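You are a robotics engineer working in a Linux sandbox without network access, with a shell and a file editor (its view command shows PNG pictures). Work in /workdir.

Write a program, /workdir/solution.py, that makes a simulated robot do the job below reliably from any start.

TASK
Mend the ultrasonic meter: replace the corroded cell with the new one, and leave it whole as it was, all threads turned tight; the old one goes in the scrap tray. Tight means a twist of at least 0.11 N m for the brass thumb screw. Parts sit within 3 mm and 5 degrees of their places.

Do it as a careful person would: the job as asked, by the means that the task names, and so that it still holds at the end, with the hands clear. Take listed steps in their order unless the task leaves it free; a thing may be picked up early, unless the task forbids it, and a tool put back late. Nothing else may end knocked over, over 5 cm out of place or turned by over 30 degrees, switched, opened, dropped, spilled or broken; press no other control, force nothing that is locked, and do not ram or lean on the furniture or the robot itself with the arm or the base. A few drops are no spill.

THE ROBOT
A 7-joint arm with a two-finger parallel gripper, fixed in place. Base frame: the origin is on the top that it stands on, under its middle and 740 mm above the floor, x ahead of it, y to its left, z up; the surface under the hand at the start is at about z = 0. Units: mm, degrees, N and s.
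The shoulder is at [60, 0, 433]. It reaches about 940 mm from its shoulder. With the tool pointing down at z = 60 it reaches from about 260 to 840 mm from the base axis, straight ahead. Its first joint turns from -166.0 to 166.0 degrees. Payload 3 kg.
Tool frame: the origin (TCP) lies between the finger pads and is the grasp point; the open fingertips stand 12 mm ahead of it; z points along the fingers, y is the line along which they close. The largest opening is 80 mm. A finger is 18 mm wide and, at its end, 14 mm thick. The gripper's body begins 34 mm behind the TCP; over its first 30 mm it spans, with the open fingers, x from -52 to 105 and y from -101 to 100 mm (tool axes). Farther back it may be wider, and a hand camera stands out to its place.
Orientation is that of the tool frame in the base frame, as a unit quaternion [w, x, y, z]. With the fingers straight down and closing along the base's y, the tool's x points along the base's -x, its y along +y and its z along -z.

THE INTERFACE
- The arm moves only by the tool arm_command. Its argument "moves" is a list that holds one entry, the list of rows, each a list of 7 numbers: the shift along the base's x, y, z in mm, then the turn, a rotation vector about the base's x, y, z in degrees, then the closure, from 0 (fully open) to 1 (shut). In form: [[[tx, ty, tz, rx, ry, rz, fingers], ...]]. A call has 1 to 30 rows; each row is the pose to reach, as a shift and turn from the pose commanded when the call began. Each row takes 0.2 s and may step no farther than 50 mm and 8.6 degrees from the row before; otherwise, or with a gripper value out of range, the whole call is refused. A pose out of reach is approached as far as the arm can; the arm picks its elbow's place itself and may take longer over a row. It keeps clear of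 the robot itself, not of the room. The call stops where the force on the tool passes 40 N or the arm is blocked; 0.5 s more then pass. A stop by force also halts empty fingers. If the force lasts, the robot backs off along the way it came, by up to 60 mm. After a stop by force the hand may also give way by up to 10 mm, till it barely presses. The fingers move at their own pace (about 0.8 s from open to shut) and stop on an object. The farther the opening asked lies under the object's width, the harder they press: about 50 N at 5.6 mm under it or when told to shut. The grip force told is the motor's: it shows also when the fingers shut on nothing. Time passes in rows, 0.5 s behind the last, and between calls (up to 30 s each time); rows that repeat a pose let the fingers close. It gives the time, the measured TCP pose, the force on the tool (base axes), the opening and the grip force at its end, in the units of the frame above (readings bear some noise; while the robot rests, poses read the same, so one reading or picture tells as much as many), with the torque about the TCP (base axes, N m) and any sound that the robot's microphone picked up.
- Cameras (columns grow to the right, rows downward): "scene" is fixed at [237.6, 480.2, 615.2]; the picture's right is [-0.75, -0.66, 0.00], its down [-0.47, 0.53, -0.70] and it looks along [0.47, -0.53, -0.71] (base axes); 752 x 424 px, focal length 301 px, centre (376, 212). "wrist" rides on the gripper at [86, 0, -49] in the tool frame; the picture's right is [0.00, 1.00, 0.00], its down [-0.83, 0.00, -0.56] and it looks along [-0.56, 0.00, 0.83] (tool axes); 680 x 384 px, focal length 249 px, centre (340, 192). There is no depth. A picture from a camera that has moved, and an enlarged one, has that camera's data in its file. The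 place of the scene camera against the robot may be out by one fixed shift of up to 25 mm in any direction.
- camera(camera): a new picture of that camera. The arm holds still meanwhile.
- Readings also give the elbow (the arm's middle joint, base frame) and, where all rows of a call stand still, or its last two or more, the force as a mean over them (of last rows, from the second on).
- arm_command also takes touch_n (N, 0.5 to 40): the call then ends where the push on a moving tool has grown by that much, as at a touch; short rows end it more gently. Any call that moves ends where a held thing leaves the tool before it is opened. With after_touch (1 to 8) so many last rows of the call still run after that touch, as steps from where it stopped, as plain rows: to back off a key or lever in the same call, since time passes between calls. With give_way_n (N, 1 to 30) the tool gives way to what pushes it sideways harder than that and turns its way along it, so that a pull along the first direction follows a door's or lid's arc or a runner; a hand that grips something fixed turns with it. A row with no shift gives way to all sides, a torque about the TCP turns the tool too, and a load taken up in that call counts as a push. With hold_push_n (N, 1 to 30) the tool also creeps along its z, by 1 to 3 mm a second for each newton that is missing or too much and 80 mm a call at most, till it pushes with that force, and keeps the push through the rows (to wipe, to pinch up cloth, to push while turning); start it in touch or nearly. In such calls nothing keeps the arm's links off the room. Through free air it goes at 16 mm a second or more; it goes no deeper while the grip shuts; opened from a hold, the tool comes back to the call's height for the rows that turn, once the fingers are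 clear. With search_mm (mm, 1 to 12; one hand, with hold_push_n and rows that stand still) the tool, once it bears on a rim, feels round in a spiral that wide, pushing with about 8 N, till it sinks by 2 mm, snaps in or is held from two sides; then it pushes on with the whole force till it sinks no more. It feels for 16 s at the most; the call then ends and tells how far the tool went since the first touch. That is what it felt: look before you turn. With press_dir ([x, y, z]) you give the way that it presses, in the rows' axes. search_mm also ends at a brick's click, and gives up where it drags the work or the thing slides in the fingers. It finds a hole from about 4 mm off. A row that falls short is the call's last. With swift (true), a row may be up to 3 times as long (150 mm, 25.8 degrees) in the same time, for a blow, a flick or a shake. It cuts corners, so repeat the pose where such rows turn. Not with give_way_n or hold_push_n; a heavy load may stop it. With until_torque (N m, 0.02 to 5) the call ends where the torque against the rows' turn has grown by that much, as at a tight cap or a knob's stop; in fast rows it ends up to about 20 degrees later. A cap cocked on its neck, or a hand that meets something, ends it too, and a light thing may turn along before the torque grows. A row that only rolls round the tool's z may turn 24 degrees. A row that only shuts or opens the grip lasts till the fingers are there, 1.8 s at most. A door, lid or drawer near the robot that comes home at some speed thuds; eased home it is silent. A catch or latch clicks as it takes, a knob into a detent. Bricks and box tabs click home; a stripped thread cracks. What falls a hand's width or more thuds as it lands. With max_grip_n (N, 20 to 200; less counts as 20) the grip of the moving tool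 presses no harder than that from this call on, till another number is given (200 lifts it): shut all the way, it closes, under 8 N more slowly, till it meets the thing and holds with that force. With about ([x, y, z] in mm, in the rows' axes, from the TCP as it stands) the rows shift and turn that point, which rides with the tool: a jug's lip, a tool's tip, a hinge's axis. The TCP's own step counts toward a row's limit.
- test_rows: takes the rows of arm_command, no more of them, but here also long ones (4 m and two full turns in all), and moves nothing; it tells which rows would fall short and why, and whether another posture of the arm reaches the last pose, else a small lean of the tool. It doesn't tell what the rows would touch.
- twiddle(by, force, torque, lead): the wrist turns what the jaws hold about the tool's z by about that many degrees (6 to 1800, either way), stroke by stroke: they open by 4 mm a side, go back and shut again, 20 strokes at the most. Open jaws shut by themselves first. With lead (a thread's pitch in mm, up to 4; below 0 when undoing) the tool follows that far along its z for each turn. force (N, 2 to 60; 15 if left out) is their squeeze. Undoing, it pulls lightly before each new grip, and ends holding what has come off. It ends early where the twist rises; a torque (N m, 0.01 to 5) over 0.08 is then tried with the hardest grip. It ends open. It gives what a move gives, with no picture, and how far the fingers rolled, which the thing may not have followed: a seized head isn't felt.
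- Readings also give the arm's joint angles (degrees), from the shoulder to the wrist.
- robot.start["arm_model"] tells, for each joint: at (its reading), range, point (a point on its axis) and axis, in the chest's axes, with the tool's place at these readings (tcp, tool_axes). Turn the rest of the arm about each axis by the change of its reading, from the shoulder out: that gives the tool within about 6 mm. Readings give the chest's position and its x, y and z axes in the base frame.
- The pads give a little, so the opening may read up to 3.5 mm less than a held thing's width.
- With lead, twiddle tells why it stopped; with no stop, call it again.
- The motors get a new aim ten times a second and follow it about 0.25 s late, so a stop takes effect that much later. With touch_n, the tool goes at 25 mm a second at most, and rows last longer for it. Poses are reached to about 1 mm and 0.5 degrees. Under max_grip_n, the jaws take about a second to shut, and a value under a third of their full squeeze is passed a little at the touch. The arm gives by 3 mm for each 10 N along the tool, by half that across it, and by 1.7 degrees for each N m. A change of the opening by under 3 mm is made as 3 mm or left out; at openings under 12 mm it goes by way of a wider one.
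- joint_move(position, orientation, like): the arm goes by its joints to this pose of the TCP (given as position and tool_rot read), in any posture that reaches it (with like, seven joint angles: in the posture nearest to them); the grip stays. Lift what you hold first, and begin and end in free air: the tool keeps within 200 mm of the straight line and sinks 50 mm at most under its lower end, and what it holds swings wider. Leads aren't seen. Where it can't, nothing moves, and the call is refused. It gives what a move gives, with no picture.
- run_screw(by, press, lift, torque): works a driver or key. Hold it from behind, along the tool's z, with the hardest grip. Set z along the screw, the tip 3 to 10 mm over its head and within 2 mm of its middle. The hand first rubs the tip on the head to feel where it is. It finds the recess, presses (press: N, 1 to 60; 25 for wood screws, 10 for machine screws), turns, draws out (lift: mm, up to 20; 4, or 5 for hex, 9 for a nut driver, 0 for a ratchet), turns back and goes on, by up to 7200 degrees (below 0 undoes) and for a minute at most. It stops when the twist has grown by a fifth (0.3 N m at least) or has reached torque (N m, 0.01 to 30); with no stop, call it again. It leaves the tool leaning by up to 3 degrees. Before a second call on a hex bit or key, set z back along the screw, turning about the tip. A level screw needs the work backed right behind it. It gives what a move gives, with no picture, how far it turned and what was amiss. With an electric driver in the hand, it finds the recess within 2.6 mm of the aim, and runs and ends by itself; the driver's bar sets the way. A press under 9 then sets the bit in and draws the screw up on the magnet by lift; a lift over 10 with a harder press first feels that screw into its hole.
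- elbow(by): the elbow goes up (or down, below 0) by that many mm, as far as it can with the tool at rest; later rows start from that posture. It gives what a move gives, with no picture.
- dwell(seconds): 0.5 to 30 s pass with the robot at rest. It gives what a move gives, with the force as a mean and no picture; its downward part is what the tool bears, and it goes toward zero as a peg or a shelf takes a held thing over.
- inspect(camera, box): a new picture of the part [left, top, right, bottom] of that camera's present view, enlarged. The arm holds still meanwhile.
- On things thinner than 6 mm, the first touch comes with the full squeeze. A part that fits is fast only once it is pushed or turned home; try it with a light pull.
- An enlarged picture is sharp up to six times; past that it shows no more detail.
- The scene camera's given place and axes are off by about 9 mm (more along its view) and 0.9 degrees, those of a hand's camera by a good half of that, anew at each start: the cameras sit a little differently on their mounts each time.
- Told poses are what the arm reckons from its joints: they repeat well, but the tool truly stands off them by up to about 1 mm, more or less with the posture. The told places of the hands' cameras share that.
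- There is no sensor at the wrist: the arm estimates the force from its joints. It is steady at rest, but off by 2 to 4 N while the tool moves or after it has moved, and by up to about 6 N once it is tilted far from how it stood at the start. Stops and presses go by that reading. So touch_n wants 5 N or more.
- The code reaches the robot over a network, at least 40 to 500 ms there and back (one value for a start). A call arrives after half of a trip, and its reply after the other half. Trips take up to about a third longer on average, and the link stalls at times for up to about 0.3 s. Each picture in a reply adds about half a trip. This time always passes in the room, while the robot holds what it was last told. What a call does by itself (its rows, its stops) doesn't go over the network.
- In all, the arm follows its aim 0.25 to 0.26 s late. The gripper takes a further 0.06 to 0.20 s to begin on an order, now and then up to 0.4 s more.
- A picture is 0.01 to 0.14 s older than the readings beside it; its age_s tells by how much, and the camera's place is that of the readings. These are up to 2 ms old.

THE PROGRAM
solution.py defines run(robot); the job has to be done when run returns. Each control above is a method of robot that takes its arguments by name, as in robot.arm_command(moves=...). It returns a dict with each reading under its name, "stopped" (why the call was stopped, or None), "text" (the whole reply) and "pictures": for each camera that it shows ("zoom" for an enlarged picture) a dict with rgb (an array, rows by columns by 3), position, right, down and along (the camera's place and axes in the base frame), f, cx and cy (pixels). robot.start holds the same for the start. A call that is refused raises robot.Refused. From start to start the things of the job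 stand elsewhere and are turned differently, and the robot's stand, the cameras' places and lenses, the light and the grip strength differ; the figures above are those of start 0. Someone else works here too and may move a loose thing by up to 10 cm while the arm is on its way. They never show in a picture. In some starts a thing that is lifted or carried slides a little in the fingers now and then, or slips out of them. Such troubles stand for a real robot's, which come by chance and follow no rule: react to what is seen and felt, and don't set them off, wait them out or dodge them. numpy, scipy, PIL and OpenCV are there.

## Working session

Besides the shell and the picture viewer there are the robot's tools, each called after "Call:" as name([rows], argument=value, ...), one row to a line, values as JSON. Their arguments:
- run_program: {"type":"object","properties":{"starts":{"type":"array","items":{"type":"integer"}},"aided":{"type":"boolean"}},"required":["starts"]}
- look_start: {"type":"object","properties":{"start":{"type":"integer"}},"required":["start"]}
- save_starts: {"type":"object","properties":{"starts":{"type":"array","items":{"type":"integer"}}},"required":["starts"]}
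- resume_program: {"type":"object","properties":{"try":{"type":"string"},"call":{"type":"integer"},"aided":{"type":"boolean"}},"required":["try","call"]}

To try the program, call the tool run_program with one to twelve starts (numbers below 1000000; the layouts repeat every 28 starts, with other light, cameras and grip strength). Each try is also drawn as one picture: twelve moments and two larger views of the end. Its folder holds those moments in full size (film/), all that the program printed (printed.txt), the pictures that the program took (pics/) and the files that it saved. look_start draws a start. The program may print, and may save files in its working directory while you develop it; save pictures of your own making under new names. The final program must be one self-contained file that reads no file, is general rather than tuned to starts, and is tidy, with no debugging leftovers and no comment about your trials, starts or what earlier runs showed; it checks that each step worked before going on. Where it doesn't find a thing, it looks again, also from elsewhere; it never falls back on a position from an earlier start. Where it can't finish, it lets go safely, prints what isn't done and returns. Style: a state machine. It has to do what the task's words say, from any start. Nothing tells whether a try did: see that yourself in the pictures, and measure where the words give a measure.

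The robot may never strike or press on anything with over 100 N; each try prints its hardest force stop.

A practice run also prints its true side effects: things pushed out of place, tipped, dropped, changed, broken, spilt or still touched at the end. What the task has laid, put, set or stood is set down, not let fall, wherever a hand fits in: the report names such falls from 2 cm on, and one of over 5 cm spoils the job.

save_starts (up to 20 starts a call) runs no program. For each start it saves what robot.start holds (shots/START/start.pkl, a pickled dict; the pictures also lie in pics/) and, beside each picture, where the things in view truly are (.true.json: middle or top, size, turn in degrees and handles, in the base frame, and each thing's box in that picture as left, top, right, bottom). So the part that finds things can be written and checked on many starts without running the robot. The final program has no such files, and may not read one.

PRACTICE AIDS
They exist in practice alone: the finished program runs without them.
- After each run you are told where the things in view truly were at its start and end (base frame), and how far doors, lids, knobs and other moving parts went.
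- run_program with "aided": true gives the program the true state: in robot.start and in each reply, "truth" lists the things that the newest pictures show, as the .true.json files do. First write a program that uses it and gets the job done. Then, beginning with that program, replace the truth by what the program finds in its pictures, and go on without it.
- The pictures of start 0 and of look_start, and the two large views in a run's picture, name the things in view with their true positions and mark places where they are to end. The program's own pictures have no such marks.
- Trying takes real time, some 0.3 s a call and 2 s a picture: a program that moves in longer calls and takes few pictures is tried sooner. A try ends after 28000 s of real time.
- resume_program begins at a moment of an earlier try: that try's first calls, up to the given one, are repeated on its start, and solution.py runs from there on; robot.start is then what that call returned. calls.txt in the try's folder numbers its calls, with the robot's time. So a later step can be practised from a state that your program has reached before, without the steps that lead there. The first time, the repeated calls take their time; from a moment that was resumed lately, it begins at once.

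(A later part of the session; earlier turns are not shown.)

Call:
run_program(starts=[0], aided=true)

```text
start 0: the program ran to its end; ended at 128 s after 63 calls; force stops 0; side effects: none; picture: runs/022_start0/film.png
truly, at the start (base frame, mm): white battery cover middle [540.0, 192.0, 92.0], turned 180.0 degrees; new cell middle [378.0, 320.0, 9.0], turned -49.0 degrees; brass thumb screw middle [584.0, 192.0, 97.0], turned -180.0 degrees; brass thumb screw middle [496.0, 192.0, 97.0], turned -180.0 degrees; scrap tray top [770.0, 70.0, 4.0], turned 0.0 degrees; leaflet middle [461.0, -140.0, 133.0], turned 178.0 degrees
truly, at the end (base frame, mm): white battery cover middle [540.0, 192.0, 92.0], turned 180.0 degrees; new cell middle [378.0, 320.0, 9.0], turned -49.0 degrees; brass thumb screw middle [584.0, 192.0, 97.0], turned -180.0 degrees; brass thumb screw middle [496.0, 192.0, 97.0], turned -180.0 degrees; scrap tray top [770.0, 70.0, 4.0], turned 0.0 degrees; scrap tray middle [770.0, 70.0, 15.0], turned 180.0 degrees
300, 200) -190 err [0.2, -0.2, 0.1, 0.1, -0.1, 0.1] J [37.9, 45.2, -15.7, 87.9, 14.9, 48.9, -198.4] el [295.0, 154.1, 598.8] t 97.2 
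(700, 300, 200) -205 err [-0.1, -0.2, 0.0, 0.0, 0.0, 0.2] J [30.9, 44.2, -7.1, 88.2, 6.6, 48.0, -208.9] el [304.0, 135.0, 603.1] t 98.5 
(700, 300, 200) -220 err [0.2, -0.3, -0.1, -0.1, 0.2, -0.1] J [7.8, 46.5, 21.4, 87.3, -20.2, 50.2, -208.8] el [336.0, 68.1, 594.8] t 99.8 
(700, 300, 200) -235 err [0.1, 0.0, 0.1, -0.0, -0.3, -0.0] J [-14.5, 61.0, 54.0, 85.1, -53.6, 61.8, -208.5] el [367.0, -11.1, 544.0] t 101.1 
(700, 300, 200) -170 err [0.1, 0.3, 0.0, 0.1, 0.0, -0.1] J [-9.2, 55.5, 44.9, 85.7, -43.6, 57.3, -147.5] el [359.0, 10.9, 564.0] t 103.8 
(700, 300, 200) -110 err [0.3, 0.1, 0.2, 0.1, 0.1, -0.1] J [-3.6, 51.5, 36.7, 86.4, -35.1, 54.0, -91.3] el [351.1, 30.9, 578.0] t 106.3 
(700, 300, 200) -50 err [-0.2, 0.2, 0.3, -0.1, -0.1, -0.1] J [3.2, 48.0, 27.4, 87.2, -26.2, 51.3, -35.5] el [340.9, 53.9, 589.9] t 108.8 
(700, 300, 200) 0 err [-0.2, -0.2, -0.4, -0.1, 0.1, -0.2] J [10.3, 45.7, 18.2, 87.7, -17.1, 49.4, 9.6] el [332.0, 75.0, 596.9] t 111.1 
(700, 300, 200) 40 err [0.2, 0.1, -0.5, 0.2, -0.0, 0.2] J [16.3, 44.6, 10.7, 88.1, -9.9, 48.2, 45.3] el [324.0, 93.0, 601.0] t 113.1 
(700, 300, 200) 70 err [-0.2, 0.3, -0.1, 0.2, -0.2, 0.1] J [21.1, 44.0, 4.9, 88.4, -4.5, 47.7, 72.5] el [317.0, 107.0, 603.1] t 114.8 
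(700, 300, 200) 88 err [0.2, -0.3, -0.3, -0.0, -0.3, -0.0] J [24.0, 43.9, 1.3, 88.4, -1.3, 47.6, 88.7] el [314.0, 115.2, 604.0] t 116.3 
(700, 300, 200) 100 err [-0.4, 0.1, 0.5, 0.3, 0.2, -0.0] J [24.2, 43.8, 1.0, 88.3, -0.5, 47.9, 100.2] el [313.1, 115.9, 603.8] t 117.6 
(700, 300, 200) 115 err [0.2, 0.1, -0.3, 0.0, -0.2, 0.0] J [26.9, 44.0, -2.1, 88.2, 2.0, 47.7, 113.9] el [310.1, 123.1, 603.1] t 118.9 
(700, 300, 200) 130 err [0.3, 0.5, 0.2, 0.2, 0.1, 0.3] J [42.5, 46.5, -21.6, 87.4, 20.7, 50.1, 118.3] el [288.0, 168.0, 595.1] t 120.4 
(700, 300, 200) 70 err [0.4, -0.2, -0.3, -0.1, 0.0, -0.0] J [33.9, 44.6, -10.7, 87.9, 9.9, 48.5, 64.5] el [301.1, 142.9, 601.0] t 122.9 
(700, 300, 200) 0 err [-0.3, -0.6, 0.0, -0.3, -0.2, -0.0] J [23.2, 43.9, 2.4, 88.3, -2.6, 47.8, 1.5] el [315.0, 113.0, 604.0] t 125.6 
(700, 300, 200) -50 err [0.4, 0.3, 0.0, -0.1, 0.2, 0.0] J [15.4, 44.8, 11.9, 87.7, -11.2, 48.8, -43.8] el [325.1, 91.0, 600.0] t 127.9 
 127.9 end meter=None leaflet=None tray=None   TRUE ery cover [540.0, 192.0, 92.0] y180.0 t0 | crap tray [770.0, 70.0, 15.0] y180.0 t0 | leaflet [461.0, -140.0, 133.0] y178.0 t0
```

```bash
cd /workdir && head -2 runs/022_start0/printed.txt | cut -c1-1500; grep '^(' runs/022_start0/printed.txt | sed 's/err \[[^]]*\]//' | cut -c1-130 | head -42;  grep '^(' runs/022_start0/printed.txt | grep -v 't [0-9.]* $' | cut -c1-250
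```

```text
   0.0 == locate_meter (call 0)
{'at': [11.42, -14.09, -28.38, 148.04, -9.47, 44.93, -9.53], 'range': [[-164.0, 164.0], [-99.0, 99.0], [-164.0, 164.0], [6.0, 174.0], [-164.0, 164.0], [-33.0, 179.0], [-209.0, 119.0]], 'point': [[60.0, 0.0, 0.0], [60.0, 0.0, 0.0], [-15.4, -15.2, 306.5], [61.4, -39.7, 324.2], [383.0, -107.3, 109.1], [383.0, -107.3, 109.1], [469.5, -121.8, 1.9]], 'axis': [[0.0, 0.0, 1.0], [-0.198, 0.9802, 0.0], [-0.2386, -0.0482, 0.9699], [0.2777, 0.9537, 0.1157], [0.6951, -0.1163, -0.7095], [0.1648, 0.9863, -0.0002], [-0.0022, 0.0001, -1.0]], 'slides': [False, False, False, False, False, False, False], 'tcp': [469.3, -121.7, -98.1], 'tool_axes': [[-1.0, -0.0008, 0.0022], [-0.0008, 1.0, 0.0001], [-0.0022, 0.0001, -1.0]]}
(480, 250, 200) -110  J [29.1, 14.9, 1.6, 139.5, -1.3, 25.7, -109.1] el [198.9, 80.1, 717.1] t 7.3 
(480, 250, 200) -170  J [20.0, 15.0, 10.0, 139.4, -5.5, 26.1, -166.1] el [206.1, 68.1, 717.0] t 9.8 
(480, 250, 200) -190  J [16.1, 15.3, 13.6, 139.3, -7.8, 26.2, -184.6] el [209.1, 62.9, 716.9] t 11.3 
(480, 250, 200) -205  J [13.2, 15.5, 16.3, 139.3, -9.6, 26.3, -197.9] el [211.0, 58.9, 716.0] t 12.6 
(480, 250, 200) -220  J [3.4, 16.6, 25.4, 139.1, -15.7, 26.9, -208.9] el [219.0, 45.1, 714.9] t 13.9 
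(480, 250, 200) -235  J [-23.4, 24.4, 50.1, 137.7, -37.2, 31.3, -208.9] el [249.0, -13.0, 699.3] t 15.2 
(480, 250, 200) -170  J [-14.6, 20.7, 42.0, 138.3, -29.1, 29.2, -149.1] el [237.2, 11.0, 706.9] t 17.9 
(480, 250, 200) -110  J [-3.6, 17.8, 31.8, 138.9, -20.2, 27.5, -95.8] el [225.9, 33.1, 712.1] t 20.4 
(480, 250, 200) -50  J [7.8, 16.0, 21.3, 139.4, -13.7, 26.1, -40.1] el [215.0, 52.1, 716.1] t 22.9 
(480, 250, 200) 0  J [16.4, 15.2, 13.4, 139.7, -7.9, 25.5, 5.7] el [208.1, 62.9, 716.9] t 25.2 
(480, 250, 200) 40  J [23.2, 14.9, 7.0, 139.5, -4.0, 26.0, 43.0] el [203.0, 72.9, 717.0] t 27.1 
(480, 250, 200) 70  J [28.2, 14.8, 2.3, 139.5, -1.2, 25.8, 70.7] el [200.0, 78.9, 716.9] t 28.8 
(480, 250, 200) 88  J [31.4, 14.8, -0.6, 139.6, 0.4, 25.6, 87.8] el [196.9, 83.2, 717.1] t 30.3 
(480, 250, 200) 100  J [33.4, 14.7, -2.4, 139.7, 1.5, 25.7, 98.8] el [195.0, 84.9, 718.0] t 31.6 
(480, 250, 200) 115  J [36.0, 14.8, -4.9, 139.6, 2.8, 25.6, 113.1] el [194.4, 88.0, 718.0] t 32.9 
(480, 250, 200) 130  J [58.2, 16.6, -25.5, 139.1, 16.1, 26.7, 118.2] el [174.9, 118.9, 715.0] t 34.2 
(480, 250, 200) 70  J [47.0, 15.3, -15.0, 139.4, 9.1, 26.1, 63.6] el [185.1, 103.1, 717.0] t 36.7 
(480, 250, 200) 0  J [33.7, 14.9, -2.8, 139.6, 2.5, 25.6, -1.9] el [196.1, 85.8, 716.9] t 39.5 
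(480, 250, 200) -50  J [25.0, 14.8, 5.4, 139.6, -3.2, 25.7, -47.8] el [201.9, 75.0, 718.0] t 41.8 
(330, 260, 200) -110  J [30.5, 1.5, 13.2, 160.8, -1.1, 17.6, -109.4] el [127.1, 61.1, 747.1] t 47.9 
(330, 260, 200) -170  J [28.2, 1.5, 15.4, 160.6, -0.6, 17.9, -169.7] el [127.1, 61.1, 747.1] t 50.4 
(330, 260, 200) -190  J [27.5, 1.5, 16.0, 160.6, -1.9, 17.9, -188.7] el [127.1, 61.1, 747.1] t 51.9 
(330, 260, 200) -205  J [26.9, 1.3, 16.6, 160.7, -1.5, 17.9, -203.8] el [126.0, 60.0, 746.9] t 53.2 
(330, 260, 200) -220  J [-32.8, 5.5, 72.9, 160.2, -16.1, 19.1, -208.6] el [148.1, 37.0, 744.9] t 55.2 
(330, 260, 200) -235  J [-42.5, 13.5, 78.4, 158.6, -36.8, 22.9, -208.7] el [181.0, -1.0, 735.8] t 56.5 
(330, 260, 200) -170  J [-37.0, 7.9, 75.4, 159.9, -23.3, 19.5, -153.5] el [158.9, 25.0, 743.1] t 59.2 
(330, 260, 200) -110  J [-24.4, 3.8, 65.7, 160.5, -10.8, 18.2, -102.5] el [140.9, 46.0, 745.9] t 61.8 
(330, 260, 200) -50  J [-15.6, 2.5, 57.9, 160.9, -7.0, 17.8, -45.0] el [133.9, 52.0, 746.9] t 64.2 
(330, 260, 200) 0  J [-10.0, 2.3, 52.6, 160.6, -6.0, 18.2, 4.4] el [133.0, 54.0, 746.9] t 66.6 
(330, 260, 200) 40  J [-6.5, 2.0, 49.3, 160.7, -4.1, 18.1, 42.9] el [131.9, 55.0, 746.9] t 68.5 
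(330, 260, 200) 70  J [-4.1, 1.8, 47.0, 160.8, -4.0, 17.9, 72.7] el [130.1, 55.2, 747.1] t 70.2 
(330, 260, 200) 88  J [-2.7, 1.9, 45.5, 160.8, -4.4, 17.8, 91.1] el [130.9, 56.1, 746.9] t 71.7 
(330, 260, 200) 100  J [-1.7, 2.0, 44.5, 160.6, -4.8, 17.9, 103.3] el [132.0, 55.9, 747.0] t 73.0 
(330, 260, 200) 115  J [-0.5, 2.0, 43.4, 160.6, -4.8, 18.0, 118.5] el [132.0, 55.9, 747.0] t 74.3 
(330, 260, 200) 130  J [125.1, 8.0, -75.7, 159.8, 24.0, 19.6, 112.7] el [87.9, 98.9, 743.3] t 78.3 
(330, 260, 200) 70  J [116.3, 4.5, -69.1, 160.3, 13.6, 18.6, 60.5] el [105.1, 82.9, 746.0] t 80.8 
(330, 260, 200) 0  J [102.6, 2.7, -56.9, 160.7, 6.5, 17.7, -4.5] el [114.0, 72.9, 747.2] t 83.5 
(330, 260, 200) -50  J [95.3, 2.1, -50.0, 160.8, 5.6, 17.8, -53.9] el [117.2, 70.1, 747.0] t 85.8 
(700, 300, 200) -110  J [48.0, 48.5, -28.6, 87.0, 27.1, 51.6, -124.8] el [280.1, 185.0, 588.0] t 93.1 
(700, 300, 200) -170  J [40.4, 45.8, -18.7, 87.8, 17.4, 49.2, -179.7] el [291.1, 162.2, 597.0] t 95.6 
(700, 300, 200) -190  J [37.9, 45.2, -15.7, 87.9, 14.9, 48.9, -198.4] el [295.0, 154.1, 598.8] t 97.2 
(700, 300, 200) -205  J [30.9, 44.2, -7.1, 88.2, 6.6, 48.0, -208.9] el [304.0, 135.0, 603.1] t 98.5 
```

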